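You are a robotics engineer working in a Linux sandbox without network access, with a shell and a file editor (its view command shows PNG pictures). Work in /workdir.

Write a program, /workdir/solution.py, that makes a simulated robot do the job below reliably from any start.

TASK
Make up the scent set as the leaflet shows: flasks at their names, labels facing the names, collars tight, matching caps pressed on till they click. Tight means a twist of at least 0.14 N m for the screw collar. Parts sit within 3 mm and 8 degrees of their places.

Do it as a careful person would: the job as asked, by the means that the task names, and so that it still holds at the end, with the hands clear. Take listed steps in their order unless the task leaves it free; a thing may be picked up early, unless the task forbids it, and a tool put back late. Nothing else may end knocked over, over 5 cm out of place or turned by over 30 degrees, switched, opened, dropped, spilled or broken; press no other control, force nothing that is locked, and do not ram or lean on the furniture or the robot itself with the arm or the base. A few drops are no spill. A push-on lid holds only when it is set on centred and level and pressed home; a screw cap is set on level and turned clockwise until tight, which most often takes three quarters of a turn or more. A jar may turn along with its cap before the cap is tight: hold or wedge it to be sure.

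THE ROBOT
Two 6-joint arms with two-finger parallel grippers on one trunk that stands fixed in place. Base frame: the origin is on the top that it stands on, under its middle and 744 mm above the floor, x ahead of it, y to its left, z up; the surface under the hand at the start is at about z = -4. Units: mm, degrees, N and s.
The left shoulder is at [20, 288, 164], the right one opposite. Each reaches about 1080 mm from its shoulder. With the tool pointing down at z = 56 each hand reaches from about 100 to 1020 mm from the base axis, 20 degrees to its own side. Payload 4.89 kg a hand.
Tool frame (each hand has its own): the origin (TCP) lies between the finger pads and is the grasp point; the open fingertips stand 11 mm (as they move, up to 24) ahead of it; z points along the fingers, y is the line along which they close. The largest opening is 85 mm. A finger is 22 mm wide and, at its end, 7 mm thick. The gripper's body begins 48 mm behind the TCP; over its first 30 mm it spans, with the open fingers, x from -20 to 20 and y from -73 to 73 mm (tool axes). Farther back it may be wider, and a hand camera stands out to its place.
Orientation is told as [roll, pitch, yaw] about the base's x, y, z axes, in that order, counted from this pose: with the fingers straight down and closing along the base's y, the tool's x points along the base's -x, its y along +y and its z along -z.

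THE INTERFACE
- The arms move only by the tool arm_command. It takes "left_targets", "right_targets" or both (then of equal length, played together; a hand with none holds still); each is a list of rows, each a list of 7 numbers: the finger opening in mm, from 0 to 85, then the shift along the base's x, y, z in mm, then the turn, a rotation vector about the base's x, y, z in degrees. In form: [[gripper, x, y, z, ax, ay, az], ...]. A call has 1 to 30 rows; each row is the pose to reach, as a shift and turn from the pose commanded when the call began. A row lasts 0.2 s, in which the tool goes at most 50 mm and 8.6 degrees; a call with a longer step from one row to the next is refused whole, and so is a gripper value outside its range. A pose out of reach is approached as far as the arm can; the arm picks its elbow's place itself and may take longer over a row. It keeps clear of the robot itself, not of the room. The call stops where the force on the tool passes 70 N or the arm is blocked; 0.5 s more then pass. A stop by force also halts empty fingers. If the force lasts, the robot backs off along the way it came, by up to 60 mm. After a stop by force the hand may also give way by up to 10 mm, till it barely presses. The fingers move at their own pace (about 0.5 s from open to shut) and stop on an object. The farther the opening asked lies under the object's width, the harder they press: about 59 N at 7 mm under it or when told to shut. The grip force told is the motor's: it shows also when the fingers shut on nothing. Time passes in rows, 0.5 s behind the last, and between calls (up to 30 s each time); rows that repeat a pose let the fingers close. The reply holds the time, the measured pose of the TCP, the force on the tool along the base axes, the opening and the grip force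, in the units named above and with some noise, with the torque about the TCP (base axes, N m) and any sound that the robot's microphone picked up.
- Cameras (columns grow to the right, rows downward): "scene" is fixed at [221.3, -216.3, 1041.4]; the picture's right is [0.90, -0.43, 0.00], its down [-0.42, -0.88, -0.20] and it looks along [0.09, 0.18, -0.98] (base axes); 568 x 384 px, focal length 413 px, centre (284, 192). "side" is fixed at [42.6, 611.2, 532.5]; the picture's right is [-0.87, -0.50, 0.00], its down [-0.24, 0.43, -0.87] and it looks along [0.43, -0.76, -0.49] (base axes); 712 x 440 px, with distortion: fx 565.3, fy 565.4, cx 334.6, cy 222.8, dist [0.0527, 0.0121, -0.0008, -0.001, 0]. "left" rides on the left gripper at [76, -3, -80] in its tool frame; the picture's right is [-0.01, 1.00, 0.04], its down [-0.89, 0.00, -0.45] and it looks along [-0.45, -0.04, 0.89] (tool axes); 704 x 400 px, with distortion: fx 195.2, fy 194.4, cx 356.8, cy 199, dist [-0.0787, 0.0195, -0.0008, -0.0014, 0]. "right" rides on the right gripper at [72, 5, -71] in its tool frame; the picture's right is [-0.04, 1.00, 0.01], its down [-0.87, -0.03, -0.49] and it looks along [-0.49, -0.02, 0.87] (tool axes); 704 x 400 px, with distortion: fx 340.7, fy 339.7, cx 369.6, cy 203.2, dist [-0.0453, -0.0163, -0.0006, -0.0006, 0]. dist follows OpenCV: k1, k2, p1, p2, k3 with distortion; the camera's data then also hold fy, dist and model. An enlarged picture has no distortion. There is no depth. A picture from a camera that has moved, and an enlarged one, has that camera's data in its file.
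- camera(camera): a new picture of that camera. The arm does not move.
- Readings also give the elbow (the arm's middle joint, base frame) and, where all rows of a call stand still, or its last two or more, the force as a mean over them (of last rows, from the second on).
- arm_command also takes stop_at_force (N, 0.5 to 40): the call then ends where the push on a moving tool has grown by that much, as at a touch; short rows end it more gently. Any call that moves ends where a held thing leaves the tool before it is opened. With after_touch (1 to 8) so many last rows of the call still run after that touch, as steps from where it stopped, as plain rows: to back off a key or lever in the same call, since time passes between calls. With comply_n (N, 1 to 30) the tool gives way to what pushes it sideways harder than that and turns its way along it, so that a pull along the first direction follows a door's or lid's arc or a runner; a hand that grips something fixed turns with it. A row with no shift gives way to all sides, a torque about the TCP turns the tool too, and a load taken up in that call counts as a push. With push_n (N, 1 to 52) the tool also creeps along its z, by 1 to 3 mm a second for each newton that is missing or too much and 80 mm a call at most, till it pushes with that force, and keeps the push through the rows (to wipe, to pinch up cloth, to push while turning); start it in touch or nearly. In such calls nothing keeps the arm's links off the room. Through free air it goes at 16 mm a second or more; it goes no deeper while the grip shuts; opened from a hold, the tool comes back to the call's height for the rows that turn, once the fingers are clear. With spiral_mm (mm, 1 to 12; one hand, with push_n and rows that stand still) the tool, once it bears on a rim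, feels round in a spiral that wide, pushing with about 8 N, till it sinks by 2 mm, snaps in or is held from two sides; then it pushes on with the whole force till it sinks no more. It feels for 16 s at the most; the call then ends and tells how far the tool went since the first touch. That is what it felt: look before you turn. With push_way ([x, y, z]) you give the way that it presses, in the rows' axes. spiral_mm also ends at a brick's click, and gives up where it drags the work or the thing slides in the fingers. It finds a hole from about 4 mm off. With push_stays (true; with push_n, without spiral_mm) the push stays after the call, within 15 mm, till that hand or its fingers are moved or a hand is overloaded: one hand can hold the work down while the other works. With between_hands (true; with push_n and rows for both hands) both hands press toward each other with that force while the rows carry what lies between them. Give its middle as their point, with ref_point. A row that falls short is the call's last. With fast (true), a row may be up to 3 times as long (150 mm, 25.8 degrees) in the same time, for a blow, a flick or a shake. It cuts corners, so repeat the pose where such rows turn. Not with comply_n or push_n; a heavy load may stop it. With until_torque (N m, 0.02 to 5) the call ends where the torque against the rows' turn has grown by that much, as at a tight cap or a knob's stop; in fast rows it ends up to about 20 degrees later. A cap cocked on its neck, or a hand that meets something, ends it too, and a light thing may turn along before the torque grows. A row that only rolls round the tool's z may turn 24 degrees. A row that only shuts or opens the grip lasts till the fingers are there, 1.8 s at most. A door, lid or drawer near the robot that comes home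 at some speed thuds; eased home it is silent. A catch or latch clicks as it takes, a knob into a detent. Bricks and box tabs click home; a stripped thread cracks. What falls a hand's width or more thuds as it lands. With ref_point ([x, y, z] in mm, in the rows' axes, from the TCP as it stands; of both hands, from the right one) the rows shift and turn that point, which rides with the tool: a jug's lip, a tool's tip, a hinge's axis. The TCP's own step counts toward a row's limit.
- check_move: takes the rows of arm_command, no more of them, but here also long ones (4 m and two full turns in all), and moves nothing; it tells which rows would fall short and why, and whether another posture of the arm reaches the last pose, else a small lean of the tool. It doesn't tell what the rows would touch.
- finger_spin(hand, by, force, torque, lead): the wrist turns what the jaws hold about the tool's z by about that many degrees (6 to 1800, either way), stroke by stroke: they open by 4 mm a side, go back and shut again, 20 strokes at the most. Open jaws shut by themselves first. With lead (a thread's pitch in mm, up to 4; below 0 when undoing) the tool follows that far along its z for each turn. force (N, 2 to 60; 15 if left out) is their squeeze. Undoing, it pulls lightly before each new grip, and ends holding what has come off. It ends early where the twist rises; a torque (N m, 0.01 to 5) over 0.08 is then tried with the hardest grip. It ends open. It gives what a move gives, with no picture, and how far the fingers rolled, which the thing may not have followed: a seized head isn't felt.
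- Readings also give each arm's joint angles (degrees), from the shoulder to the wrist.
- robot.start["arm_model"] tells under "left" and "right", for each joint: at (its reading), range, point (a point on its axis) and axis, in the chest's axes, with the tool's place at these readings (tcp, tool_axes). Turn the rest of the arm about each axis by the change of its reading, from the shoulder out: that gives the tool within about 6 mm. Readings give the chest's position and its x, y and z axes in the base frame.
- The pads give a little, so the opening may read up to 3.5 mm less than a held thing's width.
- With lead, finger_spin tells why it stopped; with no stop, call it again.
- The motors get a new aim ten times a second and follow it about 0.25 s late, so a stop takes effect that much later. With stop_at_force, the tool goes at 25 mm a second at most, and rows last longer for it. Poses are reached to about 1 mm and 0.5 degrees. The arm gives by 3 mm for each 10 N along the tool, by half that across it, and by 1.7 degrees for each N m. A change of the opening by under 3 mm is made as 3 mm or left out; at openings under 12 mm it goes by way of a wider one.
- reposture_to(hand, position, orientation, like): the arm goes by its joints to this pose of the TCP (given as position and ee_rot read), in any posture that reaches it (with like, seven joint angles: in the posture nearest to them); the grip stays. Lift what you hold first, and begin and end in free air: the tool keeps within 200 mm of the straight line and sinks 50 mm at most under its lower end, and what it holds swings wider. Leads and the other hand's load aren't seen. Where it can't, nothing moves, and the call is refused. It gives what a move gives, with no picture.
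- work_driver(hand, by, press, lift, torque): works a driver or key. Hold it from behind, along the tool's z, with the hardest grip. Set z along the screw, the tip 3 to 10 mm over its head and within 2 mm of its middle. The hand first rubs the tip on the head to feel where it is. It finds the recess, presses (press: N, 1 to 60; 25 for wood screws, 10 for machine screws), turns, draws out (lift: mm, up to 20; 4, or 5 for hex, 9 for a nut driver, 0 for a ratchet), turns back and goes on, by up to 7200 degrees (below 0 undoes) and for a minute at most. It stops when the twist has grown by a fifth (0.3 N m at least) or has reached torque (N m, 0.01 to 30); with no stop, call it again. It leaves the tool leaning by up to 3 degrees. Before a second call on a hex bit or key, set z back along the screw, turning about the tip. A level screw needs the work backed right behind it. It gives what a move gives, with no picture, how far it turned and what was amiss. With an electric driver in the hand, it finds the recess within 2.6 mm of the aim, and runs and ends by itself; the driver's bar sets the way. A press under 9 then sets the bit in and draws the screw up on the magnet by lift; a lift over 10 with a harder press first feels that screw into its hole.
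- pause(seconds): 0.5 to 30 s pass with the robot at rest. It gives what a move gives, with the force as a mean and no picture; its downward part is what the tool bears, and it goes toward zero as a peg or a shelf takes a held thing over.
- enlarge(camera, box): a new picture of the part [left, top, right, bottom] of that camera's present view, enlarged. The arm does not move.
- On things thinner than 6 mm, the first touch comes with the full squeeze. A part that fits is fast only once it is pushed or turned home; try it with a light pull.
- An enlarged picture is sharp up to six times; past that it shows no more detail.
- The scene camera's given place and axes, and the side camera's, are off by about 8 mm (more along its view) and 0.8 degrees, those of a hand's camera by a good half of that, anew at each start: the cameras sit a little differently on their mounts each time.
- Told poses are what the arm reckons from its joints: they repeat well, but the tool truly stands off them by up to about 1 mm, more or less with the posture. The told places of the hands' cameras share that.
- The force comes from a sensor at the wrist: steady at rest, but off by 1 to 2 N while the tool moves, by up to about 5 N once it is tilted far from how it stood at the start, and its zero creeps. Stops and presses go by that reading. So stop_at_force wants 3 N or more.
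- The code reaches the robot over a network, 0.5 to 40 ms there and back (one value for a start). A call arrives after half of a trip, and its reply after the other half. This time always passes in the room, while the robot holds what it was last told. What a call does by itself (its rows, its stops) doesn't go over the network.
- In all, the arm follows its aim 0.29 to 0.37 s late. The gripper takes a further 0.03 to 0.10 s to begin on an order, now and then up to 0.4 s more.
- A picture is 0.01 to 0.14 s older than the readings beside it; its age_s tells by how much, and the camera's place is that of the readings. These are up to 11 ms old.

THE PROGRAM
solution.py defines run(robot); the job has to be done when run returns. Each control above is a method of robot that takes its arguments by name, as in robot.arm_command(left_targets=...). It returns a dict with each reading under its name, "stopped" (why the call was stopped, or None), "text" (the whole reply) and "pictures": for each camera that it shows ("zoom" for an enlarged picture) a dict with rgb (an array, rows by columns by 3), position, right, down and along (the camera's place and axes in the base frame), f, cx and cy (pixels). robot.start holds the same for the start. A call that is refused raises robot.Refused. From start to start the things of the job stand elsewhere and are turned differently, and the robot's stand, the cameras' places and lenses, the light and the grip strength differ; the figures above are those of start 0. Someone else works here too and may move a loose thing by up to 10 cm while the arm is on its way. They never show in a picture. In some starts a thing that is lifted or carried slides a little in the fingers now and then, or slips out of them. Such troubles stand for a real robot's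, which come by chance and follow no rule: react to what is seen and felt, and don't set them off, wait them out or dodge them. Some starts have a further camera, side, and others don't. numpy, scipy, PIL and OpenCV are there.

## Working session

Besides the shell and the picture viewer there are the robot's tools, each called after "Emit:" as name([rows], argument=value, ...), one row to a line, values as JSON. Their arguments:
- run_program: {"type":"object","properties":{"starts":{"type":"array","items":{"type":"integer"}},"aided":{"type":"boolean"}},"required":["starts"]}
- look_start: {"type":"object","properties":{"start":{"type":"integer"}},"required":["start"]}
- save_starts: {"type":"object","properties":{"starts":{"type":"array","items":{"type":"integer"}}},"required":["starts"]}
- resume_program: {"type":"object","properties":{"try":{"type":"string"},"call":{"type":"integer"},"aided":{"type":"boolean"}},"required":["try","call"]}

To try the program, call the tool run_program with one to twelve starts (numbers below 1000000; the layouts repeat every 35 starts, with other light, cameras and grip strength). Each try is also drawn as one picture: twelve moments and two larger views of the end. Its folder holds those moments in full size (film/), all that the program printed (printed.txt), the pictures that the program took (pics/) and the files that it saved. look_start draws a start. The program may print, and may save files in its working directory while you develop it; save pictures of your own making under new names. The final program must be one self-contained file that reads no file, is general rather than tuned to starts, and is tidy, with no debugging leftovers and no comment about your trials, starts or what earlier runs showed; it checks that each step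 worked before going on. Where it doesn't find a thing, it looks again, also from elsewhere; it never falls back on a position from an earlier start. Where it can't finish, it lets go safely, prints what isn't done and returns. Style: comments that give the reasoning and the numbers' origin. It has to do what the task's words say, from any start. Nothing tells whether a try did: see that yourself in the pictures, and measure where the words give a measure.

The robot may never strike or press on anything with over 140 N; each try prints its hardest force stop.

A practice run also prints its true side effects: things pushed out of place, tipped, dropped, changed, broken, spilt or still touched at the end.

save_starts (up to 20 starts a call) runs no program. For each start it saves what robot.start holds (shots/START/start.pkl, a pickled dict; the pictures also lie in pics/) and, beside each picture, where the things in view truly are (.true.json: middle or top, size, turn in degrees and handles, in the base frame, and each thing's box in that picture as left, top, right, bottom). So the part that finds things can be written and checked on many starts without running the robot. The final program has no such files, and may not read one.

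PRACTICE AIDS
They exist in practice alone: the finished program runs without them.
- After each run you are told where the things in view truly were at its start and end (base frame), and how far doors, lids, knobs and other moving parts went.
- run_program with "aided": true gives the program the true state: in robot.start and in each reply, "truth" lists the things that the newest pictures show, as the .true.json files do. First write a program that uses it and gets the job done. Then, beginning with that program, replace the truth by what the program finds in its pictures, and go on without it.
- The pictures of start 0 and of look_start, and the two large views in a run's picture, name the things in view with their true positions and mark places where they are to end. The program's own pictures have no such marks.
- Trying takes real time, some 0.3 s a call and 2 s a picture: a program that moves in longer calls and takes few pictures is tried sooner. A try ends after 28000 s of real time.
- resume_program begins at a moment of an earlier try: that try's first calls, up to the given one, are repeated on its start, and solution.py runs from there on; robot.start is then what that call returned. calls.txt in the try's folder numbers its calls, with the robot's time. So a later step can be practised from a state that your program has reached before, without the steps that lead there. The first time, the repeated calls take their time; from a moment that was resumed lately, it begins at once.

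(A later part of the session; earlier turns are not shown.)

```bash
cd /workdir && d=$(ls runs | tail -1 | cut -c1-3); for f in runs/${d}_*/log.txt; do echo "## $f"; head -70 $f | cut -c1-190; done; nproc
```

```text
## runs/013_start0/log.txt
  25   23   solve_camera right 6 [ 295.2 -136.4   31.3] h-1.4 t0.0 s 1.0007 miss 0.10
  54   46   solve_camera left 6 [ 295.0 -136.9   32.0] h-1.3 t0.0 s 1.0001 miss 0.09
  78   75   identify flask rose [21, 23] [339.2 208.4  42.0] 0.86 [338.7 208.4   7.2] h40.3 t0.3
  78   77   plan [338.6 208.5  58.6] y-50 l0 cost 0.0 -> [297.3 -37.2 115.4] y-1 l0 True
  82   79   fit pick v25 0.98 d[ 0.1 -0.0  0.0] r[ 0.0  0.0 -0.2] s0.0
  89   82   fit pick v26 0.84 d[ 0.2 -0.5 -0.0] r[ 0.0  0.0 -0.0] s0.1
  89   82   pick w 33.1 held [ 0.5 -0.4 51.5]
  92   84   fit_nearby see_in_hand v27 0.91 d[-0.5  0.2  0.2] r[-0.1 -0.3  0.0] s0.0
  92   84   fit see_work v27 0.99 d[ 0.3 -0.4  0.0] r[ 0.0  0.0 -0.0] s0.0
  97   87    > {'stop_at_force': 5} [298.5, -37.7, 68.4] F [-0.1, -0.2, 0.1] w 33.1 {'stopped': 'stopped in row 4 (left hand): the force on the tool changed by as much as was asked; the c'}
 101   92   fit_nearby see_flask v28 0.92 d[0.5 0.1 0.0] r[0.0 0.0 1.1] s0.0
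 101   92   fit_nearby inspect v28 0.92 d[0.0 0.0 0.0] r[0.0 0.0 0.0] s0.0
 101   92   fit_part ===== flask 0 True real 89
 110  100   identify flask violet [29, 31] [275.9  59.5  42.0] 0.79 [276.4  58.0   7.1] h69.1 t0.4
 116  104   identify flask violet [29, 31, 33] [275.9  59.5  42.0] 0.79 [276.5  58.0   7.1] h69.0 t0.3
 116  106   plan [276.5  58.1  58.5] y-21 l0 cost 0.0 -> [ 295.9 -103.9  115.4] y-1 l0 True
 122  108   fit pick v35 0.97 d[-0.0  0.1 -0.0] r[-0.0 -0.0  0.1] s-0.0
 128  111   fit pick v36 0.89 d[-0.1 -0.4  0.0] r[-0.0 -0.0  0.0] s-0.3
 128  111   pick w 33.1 held [-0.1 -0.5 51.9]
 130  113   fit_nearby see_in_hand v37 0.88 d[-0.1  0.5 -0.3] r[ 0.0 -0.4  0.0] s0.0
 130  113   fit see_work v37 0.99 d[0.1 0.1 0.0] r[0.0 0.0 0.1] s0.0
 135  116    > {'stop_at_force': 5} [296.8, -104.0, 68.9] F [0.0, -0.5, 0.3] w 33.1 {'stopped': 'stopped in row 4 (left hand): the force on the tool changed by as much as was asked; the c'}
 139  121   fit_nearby see_flask v38 0.95 d[ 0.7 -0.2  0.0] r[ 0.0  0.0 -0.7] s0.0
 139  121   fit_nearby inspect v38 0.95 d[ 0.0  0.0 -0.0] r[0.0 0.0 0.0] s0.0
 139  121   fit_part ===== flask 1 True real 132
 145  129   identify flask lime [39, 41] [357.8  57.7  70.0] 0.72 [357.7  56.3   7.4] h34.0 t0.3
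 153  133   identify flask lime [39, 41, 43] [357.8  57.7  70.0] 0.68 [357.6  56.5   7.5] h34.5 t0.2
 153  135   plan [357.5  56.5  58.9] y-55 l0 cost 0.0 -> [ 294.4 -170.0  115.4] y-91 l0 True
 161  137   fit pick v45 0.97 d[ 0.2 -0.1 -0.0] r[ 0.0 -0.0  0.6] s0.0
 167  140   fit pick v46 0.94 d[ 0.1 -0.5 -0.0] r[-0.0  0.0 -0.0] s-0.8
 167  140   pick w 33.1 held [ 0.3 -0.1 51.9]
 170  142   fit_nearby see_in_hand v47 0.88 d[ 0.3 -0.3 -1.2] r[-0.1 -0.7 -0.0] s0.0
 170  142   fit see_work v47 0.97 d[-0.4  0.2  0.0] r[0.0 0.0 0.1] s0.0
 175  145    > {'stop_at_force': 5} [295.0, -170.8, 69.2] F [0.1, -1.0, 0.4] w 33.1 {'stopped': 'stopped in row 4 (left hand): the force on the tool changed by as much as was asked; the c'}
 181  150   fit_nearby see_flask v48 0.93 d[ 0.9 -0.6  0.0] r[ 0.0  0.0 -1.2] s0.0
 181  150   fit_nearby inspect v48 0.93 d[0.0 0.0 0.0] r[0.0 0.0 0.0] s0.0
 181  150   fit_part ===== flask 2 True real 178
 187  158   identify flask amber [49, 51] [182.7 137.8  42.0] 0.75 [184.2 139.7  -3.5] h10.9 t0.4
 187  160   plan [184.0 139.8  47.9] y-79 l0 cost 0.0 -> [ 292.7 -236.1  115.4] y89 l0 True
 192  162   fit pick v53 0.97 d[-0.2 -0.2 -0.0] r[ 0.0 -0.0 -0.3] s0.0
 199  165   fit pick v54 0.95 d[-0.2 -0.4 -0.0] r[-0.0 -0.0  0.0] s-0.4
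 199  165   pick w 33.1 held [-0.2 -0.5 51.2]
 206  167   fit_nearby see_in_hand v55 0.88 d[-0.0  0.2 -0.7] r[-0.1 -0.5  0.0] s0.0
 206  167   fit see_work v55 0.97 d[ 0.2 -0.3  0.0] r[ 0.0  0.0 -0.1] s0.0
 211  170    > {'stop_at_force': 5} [292.5, -236.5, 68.5] F [0.1, -0.6, 0.3] w 33.1 {'stopped': 'stopped in row 4 (left hand): the force on the tool changed by as much as was asked; the c'}
 217  175   fit_nearby see_flask v56 0.94 d[ 0.1 -0.5  0.0] r[0.0 0.0 1.2] s0.0
 217  175   fit_nearby inspect v56 0.94 d[0.0 0.0 0.0] r[0.0 0.0 0.0] s0.0
 217  175   fit_part ===== flask 3 True real 215
## runs/013_start2/log.txt
   5    5   match_tray 0 [281.7  66.1  18.9] h-1.9 t0.0 0.85
  26   23   solve_camera right 6 [281.3  65.3  31.1] h-2.2 t0.0 s 0.9655 miss 0.08
  54   45   solve_camera left 6 [281.5  65.5  30.7] h-2.1 t0.0 s 0.9688 miss 0.12
  75   74   identify flask rose [21, 23] [382.0 400.4  41.5] 0.82 [383.1 398.3   7.0] h16.4 t0.3
  75   76   plan [383.0 398.3  57.5] y16 l0 cost 0.0 -> [285.2 162.1 112.2] y-92 l0 True
  80   78   fit pick v25 0.92 d[ 0.1 -0.4 -0.0] r[ 0.0  0.0 -0.0] s-0.0
  86   81   fit pick v26 0.95 d[ 0.5 -0.2 -0.0] r[ 0.0 -0.0 -0.0] s0.2
  86   81   pick w 31.8 held [ 0.7 -0.4 51.2]
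  91   83   fit_nearby see_in_hand v27 0.92 d[-1.1  0.1 -0.4] r[-0.1 -0.8  0.0] s0.0
  91   83   fit see_work v27 0.96 d[-0.4 -0.6  0.0] r[0.0 0.0 0.0] s0.0
  96   86    > {'stop_at_force': 5} [285.6, 160.8, 67.8] F [0.0, 0.6, -2.6] w 31.8 {'stopped': 'stopped in row 4 (left hand): the force on the tool changed by as much as was asked; the c'}
 102   91   fit_nearby see_flask v28 0.92 d[0.9 0.0 0.0] r[0.0 0.0 0.6] s0.0
 102   91   fit_nearby inspect v28 0.92 d[0.0 0.0 0.0] r[0.0 0.0 0.0] s0.0
 102   91   fit_part ===== flask 0 True real 91
 109  101   identify flask violet [29, 31] [251.6 354.5  41.5] 0.87 [251.8 354.5   6.9] h24.1 t0.2
 117  113   identify flask violet [29, 31, 33] [251.6 354.5  41.5] 0.81 [251.9 354.6   6.7] h24.0 t0.4
 117  119   plan [253.1 351.7  59.2] y-66 l15 cost 0.0 -> [368.5 181.9  59.0] y-6 l15 False
 124  121   fit pick v35 0.99 d[-0.0 -0.2 -0.0] r[ 0.1  0.0 -0.5] s0.0
 131  124   fit pick v36 0.94 d[-0.7 -0.2 -0.2] r[ 0.0  0.0 -0.0] s0.3
 131  124   pick w 31.8 held [-11.6  -0.5  51.4]
 141  127    > {'stop_at_force': 5} [368.4, 182.2, 59.4] F [0.1, 1.2, 0.2] w 31.8 {'stopped': 'stopped in row 11 (left hand): the force on the tool changed by as much as was asked; the '}
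 148  137   identify flask violet [37, 39] [366.2 182.0  33.9] 0.79 [365.8 182.9   6.9] h82.6 t0.3
 148  139   plan [365.8 182.7  57.4] y-7 l0 cost 0.0 -> [282.4  97.3 112.2] y-92 l0 True
 154  141   fit pick v41 0.96 d[-0.1 -0.5 -0.0] r[ 0.0  0.0 -1.4] s-0.0
 160  144   fit pick v42 0.93 d[-0.5 -0.5  0.0] r[-0.0 -0.0 -0.0] s-0.3
 160  144   pick w 32.5 held [ 0.3 -0.3 50.8]
 165  146   fit_nearby see_in_hand v43 0.92 d[-0.0 -0.3 -0.8] r[-0.0 -0.7  0.0] s0.0
 165  146   fit see_work v43 0.94 d[0.1 0.1 0.0] r[ 0.0  0.0 -0.0] s0.0
 169  149    > {'stop_at_force': 5} [283.1, 96.4, 67.6] F [0.2, 0.3, 0.1] w 32.5 {'stopped': 'stopped in row 4 (left hand): the force on the tool changed by as much as was asked; the c'}
 175  154   fit_nearby see_flask v44 0.94 d[ 1.1 -0.2  0.0] r[ 0.0  0.0 -0.8] s0.0
 175  154   fit_nearby inspect v44 0.94 d[ 0.0  0.0 -0.0] r[0.0 0.0 0.0] s0.0
 175  154   fit_part ===== flask 1 True real 173
 180  162   identify flask lime [45, 47] [344.1 253.2  41.5] 0.75 [344.0 251.7   7.1] h31.8 t0.3
 180  164   plan [343.9 251.8  57.6] y32 l0 cost 0.0 -> [280.1  33.3 112.2] y-2 l0 True
 187  166   fit pick v49 0.99 d[ 0.2 -0.3  0.0] r[ 0.0  0.0 -0.9] s-0.0
 194  169   fit pick v50 0.91 d[-0.2 -0.5 -0.0] r[ 0.0 -0.0 -0.0] s-0.1
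 194  169   pick w 31.8 held [-0.4 -0.5 50.5]
 197  171   fit_nearby see_in_hand v51 0.92 d[-0.6  0.0  0.1] r[-0.0 -1.0 -0.0] s-0.0
 197  171   fit see_work v51 0.99 d[ 0.2 -0.1  0.0] r[ 0.0  0.0 -0.0] s-0.0
 202  174    > {'stop_at_force': 5} [281.0, 33.6, 67.4] F [0.2, 0.5, 0.6] w 31.8 {'stopped': 'stopped in row 4 (left hand): the force on the tool changed by as much as was asked; the c'}
 206  179   fit_nearby see_flask v52 0.93 d[0.6 0.2 0.0] r[ 0.0  0.0 -0.6] s0.0
 206  179   fit_nearby inspect v52 0.94 d[0.0 0.0 0.0] r[0.0 0.0 0.0] s0.0
 206  179   fit_part ===== flask 2 True real 209
 215  188   identify flask amber [53, 55] [246.6 424.7  13.5] 0.73 [246.5 416.7  11.4] h177.1 t89.8
 215  195 amber flask: the flask is out of reach
 224  200   match_tray 57 [281.4  65.8  30.7] h-2.1 t0.0 0.83
 242  237   identify flask amber [64, 66] [246.3 423.3  13.5] 0.68 [246.6 417.2  12.2] h177.2 t91.7
 242  244 amber flask: the flask is out of reach
 268  286   identify flask amber [75, 77] [246.4 423.1  13.5] 0.66 [246.5 416.5  11.7] h177.2 t89.4
 268  293 amber flask: the flask is out of reach
 276  298   match_tray 79 [281.5  65.9  30.7] h-2.1 t0.0 0.83
 295  335   identify flask amber [86, 88] [246.3 423.4  13.5] 0.66 [246.6 416.1  12.0] h177.2 t90.1
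 302  339   identify flask amber [86, 88, 90] [246.3 423.4  13.5] 0.70 [246.6 416.3  11.9] h177.1 t89.9
 302  346 amber flask: the flask is out of reach
 314  351   match_tray 92 [281.3  65.7  30.7] h-2.0 t0.0 0.84
 332  388   identify flask amber [99, 101] [246.0 423.2  13.5] 0.68 [246.7 417.3  12.2] h177.2 t91.8
 332  395 amber flask: the flask is out of reach
 337  397   fit_part ===== flask 3 False real 351
## runs/013_start27/log.txt
  26   23   solve_camera right 6 [277.8 119.5  27.1] h5.2 t0.0 s 0.9456 miss 0.09
  53   45   solve_camera left 6 [277.6 119.5  26.8] h5.4 t0.0 s 0.9494 miss 0.16
  58   48   match_tray 14 [278.2 119.2  26.8] h5.3 t0.0 0.81
  74   74   identify flask rose [21, 23] [306.1 489.3  38.0] 0.70 [306.4 490.1  -6.3] h34.4 t0.3
  82   78   identify flask rose [21, 23, 25] [306.1 489.3  38.0] 0.71 [306.5 490.5  -6.2] h33.3 t0.1
  82   80   plan [306.6 490.5  43.7] y33 l0 cost 0.3 -> [269.4 213.2 107.1] y-175 l0 True
  89   82   fit pick v27 0.94 d[-0.6 -0.3 -0.0] r[-0.0 -0.0  0.7] s0.0
  96   85   fit pick v28 0.92 d[ 0.3 -0.2 -0.0] r[ 0.0 -0.0  0.0] s0.3
  96   85   pick w 31.2 held [ 0.1 -0.3 50.3]
 104   88   fit_nearby see_in_hand v29 0.86 d[-0.9 -0.0  0.1] r[-0.0 -0.6 -0.0] s0.0
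 104   88   fit see_work v29 0.98 d[-0.6  0.5  0.0] r[0.0 0.0 0.1] s-0.0
 108   91    > {'stop_at_force': 5} [269.3, 213.5, 63.4] F [-0.7, 0.2, 1.6] w 31.2 {'stopped': 'stopped in row 4 (left hand): the force on the tool changed by as much as was asked; the c'}
 116   96   fit_nearby see_flask v30 0.90 d[ 1.7 -0.3  0.0] r[0.0 0.0 1.0] s0.0
 116   96   fit_nearby inspect v30 0.90 d[0.0 0.0 0.0] r[0.0 0.0 0.0] s0.0
 116   96   fit_part ===== flask 0 True real 104
 127  108   identify flask violet [31, 33] [238.1 302.8  38.0] 0.82 [238.8 302.0   3.5] h75.1 t0.4
 138  121   identify flask violet [31, 33, 35] [238.1 302.8  38.0] 0.80 [238.6 301.6   3.6] h75.4 t0.3
 138  128   plan [241.7 300.8  55.4] y-15 l15 cost 0.0 -> [361.7 218.1  54.9] y5 l15 False
 148  130   fit pick v37 0.98 d[-0.4 -0.3 -0.1] r[-0.1  0.0  0.5] s-0.0
 154  133   fit pick v38 0.93 d[-0.7 -0.2 -0.2] r[ 0.0 -0.0 -0.0] s0.4
 154  133   pick w 31.2 held [-11.2  -0.2  51.1]
 162  136    > {'stop_at_force': 5} [362.0, 217.9, 55.5] F [-0.4, -0.1, 0.5] w 31.2 {'stopped': 'stopped in row 12 (left hand): the force on the tool changed by as much as was asked; the '}
 169  146   identify flask violet [39, 41] [359.6 217.4  29.9] 0.83 [359.4 217.5   3.2] h5.1 t0.3
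 169  148   plan [359.3 217.6  53.2] y5 l0 cost 0.0 -> [274.5 151.0 107.1] y5 l0 True
 175  150   fit pick v43 0.94 d[-0.2 -0.1 -0.0] r[-0.0 -0.0  0.0] s0.0
 181  153   fit pick v44 0.95 d[-0.4 -0.0  0.0] r[0.0 0.0 0.0] s-0.1
 181  153   pick w 31.5 held [-0.6 -0.1 50.2]
 184  155   fit_nearby see_in_hand v45 0.87 d[-1.2 -0.1  2.9] r[ 0.0 -0.4  0.0] s-0.0
 184  155   fit see_work v45 0.98 d[ 0.9 -0.4  0.0] r[ 0.0  0.0 -0.1] s-0.0
 189  158    > {'stop_at_force': 5} [275.0, 150.6, 65.4] F [0.5, 0.0, 1.6] w 31.2 {'stopped': 'stopped in row 4 (left hand): the force on the tool changed by as much as was asked; the c'}
 192  163   fit_nearby see_flask v46 0.93 d[-0.7  0.0  0.0] r[ 0.0  0.0 -1.1] s0.0
 192  163   fit_nearby inspect v46 0.93 d[ 0.0  0.0 -0.0] r[0.0 0.0 0.0] s0.0
 192  163   fit_part ===== flask 1 True real 187
 197  171   identify flask lime [47, 49] [316.9 309.7  38.0] 0.72 [315.5 308.9   3.6] h39.9 t0.3
 197  173   plan [315.5 308.8  53.5] y40 l0 cost 0.0 -> [281.4  87.9 107.1] y5 l0 True
 202  175   fit pick v51 0.96 d[-0.0 -0.4 -0.0] r[ 0.0  0.0 -0.1] s0.0
 208  178   fit pick v52 0.84 d[ 0.2 -0.7 -0.0] r[ 0.0 -0.0 -0.0] s0.2
 208  178   pick w 31.2 held [ 0.1 -0.6 49.8]
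 211  180   fit_nearby see_in_hand v53 0.93 d[-2.1 -0.0  5.5] r[-0.1 -0.3 -0.0] s0.0
 211  180   fit see_work v53 0.96 d[-0.3 -0.0  0.0] r[0.0 0.0 0.0] s0.0
 212  182   fit_nearby see_in_hand v54 0.95 d[ 0.3  0.3 -0.1] r[-0.1  0.3  0.0] s0.0
 212  182   fit see_work v54 0.98 d[-0.2  0.1  0.0] r[0.0 0.0 0.0] s0.0
 215  184    > {'stop_at_force': 5} [280.0, 87.8, 78.5] F [1.5, 0.5, 1.4] w 31.2 {'stopped': 'stopped in row 8 (left hand): the force on the tool changed by as much as was asked; the c'}
 234  185    > {'push_n': 8, 'spiral_mm': 3} [280.1, 92.3, 66.7] F [-3.3, -14.2, 5.6] w 31.2 {'the left tool went since the first touch': [-0.5, 4.4, 0.2]}
 238  191   fit_nearby see_flask v55 0.88 d[-0.5  3.5  0.0] r[0.0 0.0 0.3] s-0.0
 238  191   fit_nearby inspect v55 0.88 d[0.0 0.0 0.0] r[0.0 0.0 0.0] s0.0
 238  191   fit_part ===== flask 2 True real 263
 246  207   identify flask amber [56, 58] [195.0 382.8  38.0] 0.86 [186.8 384.5   4.2] h53.9 t0.6
 252  221   identify flask amber [56, 58, 60] [195.0 382.8  38.0] 0.81 [187.0 384.4   3.9] h53.7 t0.2
 252  233   plan [193.8 379.4  54.8] y-36 l44 cost 7.6 -> [359.6 118.8  53.9] y-76 l44 False
 261  235   fit pick v62 0.98 d[-0.1 -0.4 -0.1] r[ 0.3 -0.0 -0.3] s0.0
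 268  238   fit pick v63 0.99 d[-0.4 -0.4 -0.4] r[ 0.0 -0.0 -0.0] s0.3
 268  238   pick w 31.2 held [-29.4  -0.4  41.6]
 269  239    > {} [201.0, 367.8, 186.4] F [-1.3, 1.0, -0.1] w 0.0 {'stopped': 'stopped in row 5 (left hand): the held thing left the tool; the commanded pose is now the '}
 269  239 amber flask: the left arm stopped in row 5 (left hand): the held thing left the tool; the commanded pose is now the measured one
 274  244   match_tray 64 [276.8 122.3  26.8] h5.2 t0.0 0.69
 291  280   identify flask amber [71, 73] [180.6 386.7  38.0] 0.52 [159.6 390.6  -2.1] h56.9 t3.7
 295  294   identify flask amber [71, 73, 75] [180.6 386.7  38.0] 0.45 [158.5 390.2  -2.2] h53.1 t3.6
 311  303   identify flask amber [77, 79] [ 404.2 -109.1   10.0] 0.28 [ 359.3 -111.3   23.5] h105.2 t93.3
 326  312   identify flask amber [81, 83] [367.2 588.4  10.0] 0.37 [329.0 579.4  40.9] h94.1 t90.3
 339  329   identify flask amber [85, 87] [139.6 551.7  66.0] 0.41 [154.1 560.5  51.8] h-121.8 t89.9
 352  466   match_tray 89 [276.9 122.6  26.8] h5.2 t0.0 0.67
 370  515   identify flask amber [96, 98] [182.3 391.2  10.0] 0.53 [175.3 391.7   6.1] h38.1 t4.2
 384  538   identify flask amber [100, 102] [ 404.2 -108.9   10.0] 0.29 [ 396.5 -105.5  -23.5] h67.3 t0.6
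 396  546   identify flask amber [104, 106] [412.9 261.4  10.0] 0.39 [410.7 268.0   3.3] h7.0 t1.4
 406  554   identify flask amber [108, 110] [395.3 434.5  10.0] 0.40 [393.8 435.3  20.8] h-0.1 t83.0
 419  562   identify flask amber [112, 114] [369.3 588.8  10.0] 0.46 [366.7 600.8  21.7] h3.3 t0.8
 434  580   identify flask amber [116, 118] [148.9 538.8  66.0] 0.38 [152.5 560.0  52.6] h-126.4 t89.0
 434  712 amber flask: no flask was found
 449  718   match_tray 120 [276.9 122.8  26.8] h5.2 t0.0 0.70
2
```

```bash
cd /workdir && wc -l src/*.py dev/*.py && cat src/a_head.py src/b_view.py
```

```text
   102 src/a_head.py
   301 src/b_view.py
   166 src/c_arm.py
    73 src/d_parts.py
   150 src/e_see.py
    73 src/f_grasp.py
   193 src/g_bench.py
   318 src/h_job.py
    50 dev/c1.py
    38 dev/c2.py
    32 dev/c3.py
    13 dev/c4.py
    11 dev/c5.py
    23 dev/c6.py
    13 dev/c7.py
    12 dev/c8.py
    20 dev/c9.py
    20 dev/e1.py
    29 dev/e2.py
    26 dev/e3.py
    47 dev/e4.py
    24 dev/e5.py
    22 dev/e6.py
    17 dev/e7.py
    69 dev/hooks.py
    63 dev/lib0.py
    16 dev/mont.py
    37 dev/off.py
    28 dev/t2.py
    14 dev/tr.py
     1 dev/x.py
  2001 total
"""Make up the scent set: flasks into the tray, then pumps, collars and caps.

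Units are mm, degrees and N. A pose is a 4 x 4 matrix in the base frame.
"""
import copy
import itertools
from collections import namedtuple
from functools import cached_property

import cv2
import numpy as np
from scipy import ndimage
from scipy.spatial import ConvexHull
from scipy.spatial.transform import Rotation


class Failed(Exception):
    """A step did not work; the message says what was seen or felt."""


# ---------------------------------------------------------------- geometry

UP = np.array([0.0, 0.0, 1.0])
TOOL_DOWN = np.diag([-1.0, 1.0, -1.0])  # the tool's axes at roll, pitch, yaw = 0


def turn(vector):
    return Rotation.from_rotvec(np.array(vector, float), degrees=True).as_matrix()


def turn_vector(axes):
    return Rotation.from_matrix(axes).as_rotvec(degrees=True)


def pose(position=(0, 0, 0), axes=np.eye(3)):
    matrix = np.eye(4)
    matrix[:3, :3] = axes
    matrix[:3, 3] = position
    return matrix


def shifted(frame, shift):
    return pose(frame[:3, 3] + shift, frame[:3, :3])


def rigid(frame):
    """The frame without the scale that a thing's frame carries."""
    return pose(frame[:3, 3], frame[:3, :3] / length(frame[:3, 0]))


def inverse(frame):
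    return np.linalg.inv(frame)


def apply(frame, points):
    return np.asarray(points, float) @ frame[:3, :3].T + frame[:3, 3]


def length(vector):
    return np.linalg.norm(vector, axis=-1)


def unit(vector):
    return vector / np.maximum(length(vector), 1e-9)[..., None]


def level(heading):
    """The level unit vector with this heading."""
    return turn(UP * heading)[:, 0]


def heading_of(vector):
    return np.degrees(np.arctan2(vector[1], vector[0]))


def wrap(angle, period=360):
    return (angle + period / 2) % period - period / 2


def swing(start, end):
    """The rotation vector of the shortest turn between two directions."""
    return unit(np.cross(start, end)) * angle_between(start, end)


def angle_between(a, b):
    return np.degrees(np.arctan2(length(np.cross(a, b)), a @ b))


def tool_axes(yaw, lean=(0, 0, 0)):
    """Fingers down, turned by yaw, then leant by a level rotation vector."""
    return turn(lean) @ turn(UP * yaw) @ TOOL_DOWN


def yaw_and_lean(frame):
    lean = swing(-UP, frame[:3, 2])
    return heading_of(-turn(lean).T @ frame[:3, 0]), lean


def box_corners(x, y, z):
    return np.array(list(itertools.product(x, y, z)), float)


# ---------------------------------------------------------------- shapes

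def ring(radius, z, corners=32):
    angles = np.arange(corners) * 2 * np.pi / corners
    return np.column_stack([radius * np.cos(angles), radius * np.sin(angles), [z] * corners])


def rectangle(x, y, z):
    return np.array([(x[0], y[0], z), (x[1], y[0], z), (x[1], y[1], z), (x[0], y[1], z)], float)


def lathed(*profile):
    """The points of a convex solid of revolution, from (radius, z) pairs."""
    return np.vstack([ring(radius, z) for radius, z in profile])


def hidden_by(faces, points, eye):
    """Which points a convex solid, given by its faces' equations, hides from the eye."""
    start = points @ faces[:, :3].T + faces[:, 3]
    rate = (eye - points) @ faces[:, :3].T + 1e-9
    crossing = -start / rate
    enter = np.where(rate < 0, crossing, 0).max(1)
    leave = np.where(rate > 0, crossing, 1).min(1)
    return np.maximum(enter, 0) < leave


class Shape:
    """Convex pieces, and flat loops (anticlockwise from outside) that are drawn on them."""

    def __init__(self, pieces, loops=(), spacing=1.5):
        self.pieces, self.points = pieces, np.vstack(pieces)
        self.faces, edges = [], []
        for piece in self.pieces:
            hull = ConvexHull(piece)
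            self.faces.append(np.unique(hull.equations.round(4), axis=0))
            normals = hull.equations[:, :3]
            for face, corner in np.ndindex(hull.neighbors.shape):
                other = hull.neighbors[face, corner]
                if face < other and normals[face] @ normals[other] < 0.999:
                    ends = piece[np.delete(hull.simplices[face], corner)]
                    edges.append((*ends, normals[face], normals[other]))
        for loop in loops:
            normal = unit(np.cross(loop[1] - loop[0], loop[2] - loop[1]))
            edges += [(a, b, normal, normal) for a, b in zip(loop, np.roll(loop, -1, axis=0))]
        samples = []
        for a, b, left, right in edges:
            count = max(round(length(b - a) / spacing), 1)
            samples += [(a + (b - a) * (i + 0.5) / count, unit(b - a), left, right)
                        for i in range(count)]
        self.samples = np.array(samples)

    def hides(self, points, eye, margin=0.0):
        return np.any([hidden_by(faces - [0, 0, 0, margin], points, eye)
                       for faces in self.faces], axis=0)

    def outline(self, eye):
        """Points and tangents of the silhouette, creases and loops that the eye sees."""
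        points, tangents, left, right = self.samples.transpose(1, 0, 2)
        sight = unit(eye - points)
        facing = [(normal * sight).sum(1) for normal in (left, right)]
        bend = (left * right).sum(1)
        drawn = ((bend < 0.5) | (bend > 0.999)) & (np.minimum(*facing) > 0.15)
        keep = np.flatnonzero((facing[0] * facing[1] < 0) | drawn)
        keep = keep[~self.hides(points[keep], eye, margin=-0.1)]
        return points[keep], tangents[keep]


def tip_ahead(opening):
    """How far the fingertips stand ahead of the TCP: they swing out from 11 to 24 mm."""
    return np.interp(opening, [0, 27, 40, 60, 85], [24.3, 23.0, 21.6, 18.2, 11.0])


def finger_pieces(opening):
    """Pads, finger backs and knuckles of both fingers, in the tool's frame."""
    inner, tip = opening / 2, tip_ahead(opening)
    pad = box_corners([-11, 11], [inner, inner + 7], [tip - 38, tip])
    back = np.vstack([box_corners([-9, 9], [inner, inner + 8], [tip - 2]),
                      box_corners([-9, 9], [inner, inner + 15], [tip - 36])])
    knuckle = np.vstack([box_corners([-14, 14], [inner, inner + 31], [tip - 56, tip - 40]),
                         box_corners([-20, 20], [0, 38 + inner * 0.8], [-75, -50])])
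    return [piece * [1, side, 1] for piece in (pad, back, knuckle) for side in (1, -1)]


# ---------------------------------------------------------------- pictures

def camera_pose(picture):
    axes = np.column_stack([picture["right"], picture["down"], picture["along"]])
    return pose(picture["position"], Rotation.from_matrix(axes).as_matrix())


class View:
    """An undistorted picture from a hand's camera."""

    def __init__(self, picture, arm):
        self.arm, self.told = arm, camera_pose(picture)
        fingers = Shape(finger_pieces(arm.width), spacing=100)
        self.blockers = [(fingers, self.told @ inverse(arm.mount))]
        self.f, self.centre = picture["f"], np.array([picture["cx"], picture["cy"]]) - 0.5
        self.rgb = cv2.GaussianBlur(picture["rgb"].astype(np.float32), (0, 0), 0.8)
        self.size = np.array(self.rgb.shape[1::-1])

    def behind(self, things):
        """The same view, minding that these (shape, frame) pairs hide what is behind them."""
        view = copy.copy(self)
        view.blockers = self.blockers + things
        return view

    @cached_property
    def hsv(self):
        return cv2.split(cv2.cvtColor(self.rgb / self.arm.white, cv2.COLOR_RGB2HSV))

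    @property
    def camera(self):
        return self.told @ self.arm.camera_error

    @property
    def eye(self):
        return self.camera[:3, 3]

    def project(self, points):
        seen = apply(inverse(self.camera), points)
        return seen[..., :2] / np.maximum(seen[..., 2:], 1) * self.f + self.centre

    def pixels_per_mm(self, points):
        return self.f / np.maximum((points - self.eye) @ self.camera[:3, 2], 1)

    def at_height(self, pixel, z):
        ray = self.camera[:3, :3] @ [*((pixel - self.centre) / self.f), 1]
        return self.eye + ray * (z - self.eye[2]) / ray[2]

    def sees(self, points):
        pixels = self.project(points)
        seen = ((pixels > 3) & (pixels < self.size - 4)).all(1)
        for shape, frame in self.blockers:
            back = inverse(frame)
            seen[seen] = ~shape.hides(apply(back, points[seen]), apply(back, self.eye), 0.7)
        return seen

    def unblocked(self):
        """A mask of the pixels that nothing known hides, without the picture's border."""
        blocked = np.any([self.silhouette(*thing) for thing in self.blockers], axis=0)
        return np.pad(np.float32(~blocked)[1:-1, 1:-1], 1)

    def sample(self, image, pixels):
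        maps = np.array(pixels, np.float32).reshape(len(pixels), -1, 2)
        values = cv2.remap(image, maps, None, cv2.INTER_LINEAR, borderMode=cv2.BORDER_REPLICATE)
        return values.reshape(pixels.shape[:-1] + image.shape[2:])

    def colours_at(self, points):
        return self.sample(self.rgb, self.project(points)) / self.arm.white

    def silhouette(self, shape, frame, zoom=1.0, corner=(0, 0), size=None):
        mask = np.zeros((self.size if size is None else size)[::-1], np.uint8)
        for piece in shape.pieces:
            pixels = (self.project(apply(frame, piece)) + 0.5) * zoom - 0.5 - corner
            hull = cv2.convexHull(np.round(np.clip(pixels, -9999, 9999) * 16).astype(np.int32))
            cv2.fillConvexPoly(mask, hull, 1, shift=4)
        return mask

    def edges(self, shape, frame, reach):
        """Look across the shape's outline, by reach to each side, for steps in colour."""
        local, tangents = shape.outline(apply(inverse(frame), self.eye))
        seen = self.sees(apply(frame, local))
        local, tangents = local[seen], tangents[seen]
        if len(local) < 8:
            return None
        points = apply(frame, local)
        pixels, density = self.project(points), self.pixels_per_mm(points)
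        along = unit(self.project(apply(frame, local + 0.1 * tangents)) - pixels)
        across = along[:, ::-1] * [1, -1]
        half = int(reach * density.max()) + 3
        offsets = np.arange(-half - 1, half + 2)
        line = pixels[:, None] + offsets[:, None] * across[:, None]
        colours = np.mean([self.sample(self.rgb, line + (side * density[:, None] * along)[:, None])
                           for side in (-0.5, 0, 0.5)], axis=0)
        # The plain step places an edge without bias; as a share of the brightness, it
        # rates edges in shade and in light alike.
        change = colours[:, 2:] - colours[:, :-2]
        step = length(change)
        contrast = length(change / (colours[:, 1:-1] + 20))[:, 1:-1]
        before, at, after = step[:, :-2], step[:, 1:-1], step[:, 2:]
        peaks = (at >= before) & (at > after) & (contrast > 0.035)
        place = offsets[2:-2] + (before - after) / np.minimum(2 * (before - 2 * at + after), -1e-6)
        away = place / (reach * density[:, None] + 1)
        worth = np.where(peaks, np.sqrt(contrast) * np.exp(-np.minimum(away ** 2, 50)), 0)
        best = np.arange(len(local)), worth.argmax(1)
        strength = np.where(peaks[best], np.minimum(contrast[best] / 0.12, 1), 0)
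        found = pixels + across * np.where(peaks[best], place[best], 0)[:, None]
        return Edges(self, local, found, across / density[:, None], strength)


class Edges:
    """Where one view shows the edges that belong to points of a shape."""

    def __init__(self, view, points, pixels, mm_across, strength):
        self.view, self.points, self.pixels = view, points, pixels
        self.mm_across, self.strength = mm_across, strength

    def misses(self, frame):
        pixels = self.view.project(apply(frame, self.points))
        return ((pixels - self.pixels) * self.mm_across).sum(1)


def varied(frame, change, about=np.eye(3)):
    """The frame after a shift, a turn and a growth (percent), along the axes 'about'."""
    axes = turn(about @ change[3:6]) @ frame[:3, :3] * (1 + change[6] / 100)
    return pose(frame[:3, 3] + about @ change[:3], axes)


NEAR = 4, 3, 2, 1.2, 0.7, 0.6  # how far a fit looks for edges, round by round


def fit(views, shape, frame, spread, reaches=NEAR, about=np.eye(3)):
    """Move the shape till its outline lies on the views' edges.

    spread tells how far the first guess may be off in each entry of varied(); 0 is fixed.
    Gives the support (the share of the outline that has an edge under it) and the frame.
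    """
    basis = np.diag(np.array(spread, float))[:, np.flatnonzero(spread)]
    state = np.zeros(basis.shape[1])

    def at(state):
        return varied(frame, basis @ state, about)

    for reach in reaches:
        found = [edges for view in views if (edges := view.edges(shape, at(state), reach))]
        if not found:
            return 0.0, frame

        def misses(state):
            moved = at(state)
            return np.concatenate([edges.misses(moved) for edges in found])

        strength = np.concatenate([edges.strength for edges in found])
        state = solve(misses, state, strength, reach / 3)
    return np.mean(strength * (np.abs(misses(state)) < reaches[-1] * 0.8)), at(state)


def fit_nearby(views, shape, frame, spread, changes, reaches=NEAR, about=np.eye(3)):
    """Like fit, but unless that sits well at once, also from these changes of the frame."""
    trials = []
    for change in ([0] * 7, *changes):
        trials.append(fit(views, shape, varied(frame, change, about), spread, reaches, about))
        if trials[-1][0] > 0.85:
            break
    return best_of(trials)


def each_way(*steps):
    """Changes for varied(): one step at a time, forth and back."""
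    changes = np.eye(7)[:len(steps)] * np.array(steps)[:, None]
    return [sign * change for change in changes if change.any() for sign in (1, -1)]


def solve(misses, state, strength, tolerance):
    """Gauss-Newton with Cauchy weights; the state has a unit prior about zero."""
    for _ in range(4):
        miss = misses(state)
        slopes = np.column_stack([(misses(state + step) - miss) * 100
                                  for step in np.eye(len(state)) / 100])
        weighted = slopes.T * strength / (1 + (miss / tolerance) ** 2)
        state = state - np.linalg.solve(weighted @ slopes + 0.2 * np.eye(len(state)),
                                        weighted @ miss + 0.2 * state)
    return state


def slide(view, shape, frames, evidence, reach, grain=1.0):
    """Slide each frame level to where its silhouette best covers the evidence.

    evidence is a picture from 0 to 1. Gives a (score, frame) pair for each frame; the score is
    the mean evidence inside the silhouette less that in a band round it, as far as seen.
    """
    middle = shape.points.mean(0)
    zoom = 1 / (grain * view.pixels_per_mm(apply(frames[0], middle)))
    clear = view.unblocked()
    layers = [cv2.resize(np.float32(layer), None, fx=zoom, fy=zoom, interpolation=cv2.INTER_AREA)
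              for layer in (evidence * clear, clear)]
    play, results = int(reach / grain), []
    for frame in frames:
        pixels = np.clip(view.project(apply(frame, shape.points)), -view.size, 2 * view.size)
        corner = (pixels.min(0) * zoom).astype(int) - 6
        size = (pixels.max(0) * zoom).astype(int) + 7 - corner
        inside = np.float32(view.silhouette(shape, frame, zoom, corner, size))
        band = cv2.dilate(inside, np.ones((9, 9))) - inside
        cut = np.column_stack([np.eye(2), play - corner])
        windows = [cv2.warpAffine(layer, cut, tuple(size + 2 * play)) for layer in layers]
        means = []
        for area in (inside, band):
            total, seen = (cv2.matchTemplate(window, area, cv2.TM_CCORR) for window in windows)
            means.append(total / np.maximum(seen, area.sum() / 2 + 1))
        _, score, _, best = cv2.minMaxLoc(means[0] - 0.7 * means[1])
        old = apply(frame, middle)
        new = view.at_height(view.project(old) + (np.array(best) - play) / zoom, old[2])
        results.append((score, shifted(frame, new - old)))
    return results


def best_of(results):
    return max(results, key=lambda result: result[0])
```

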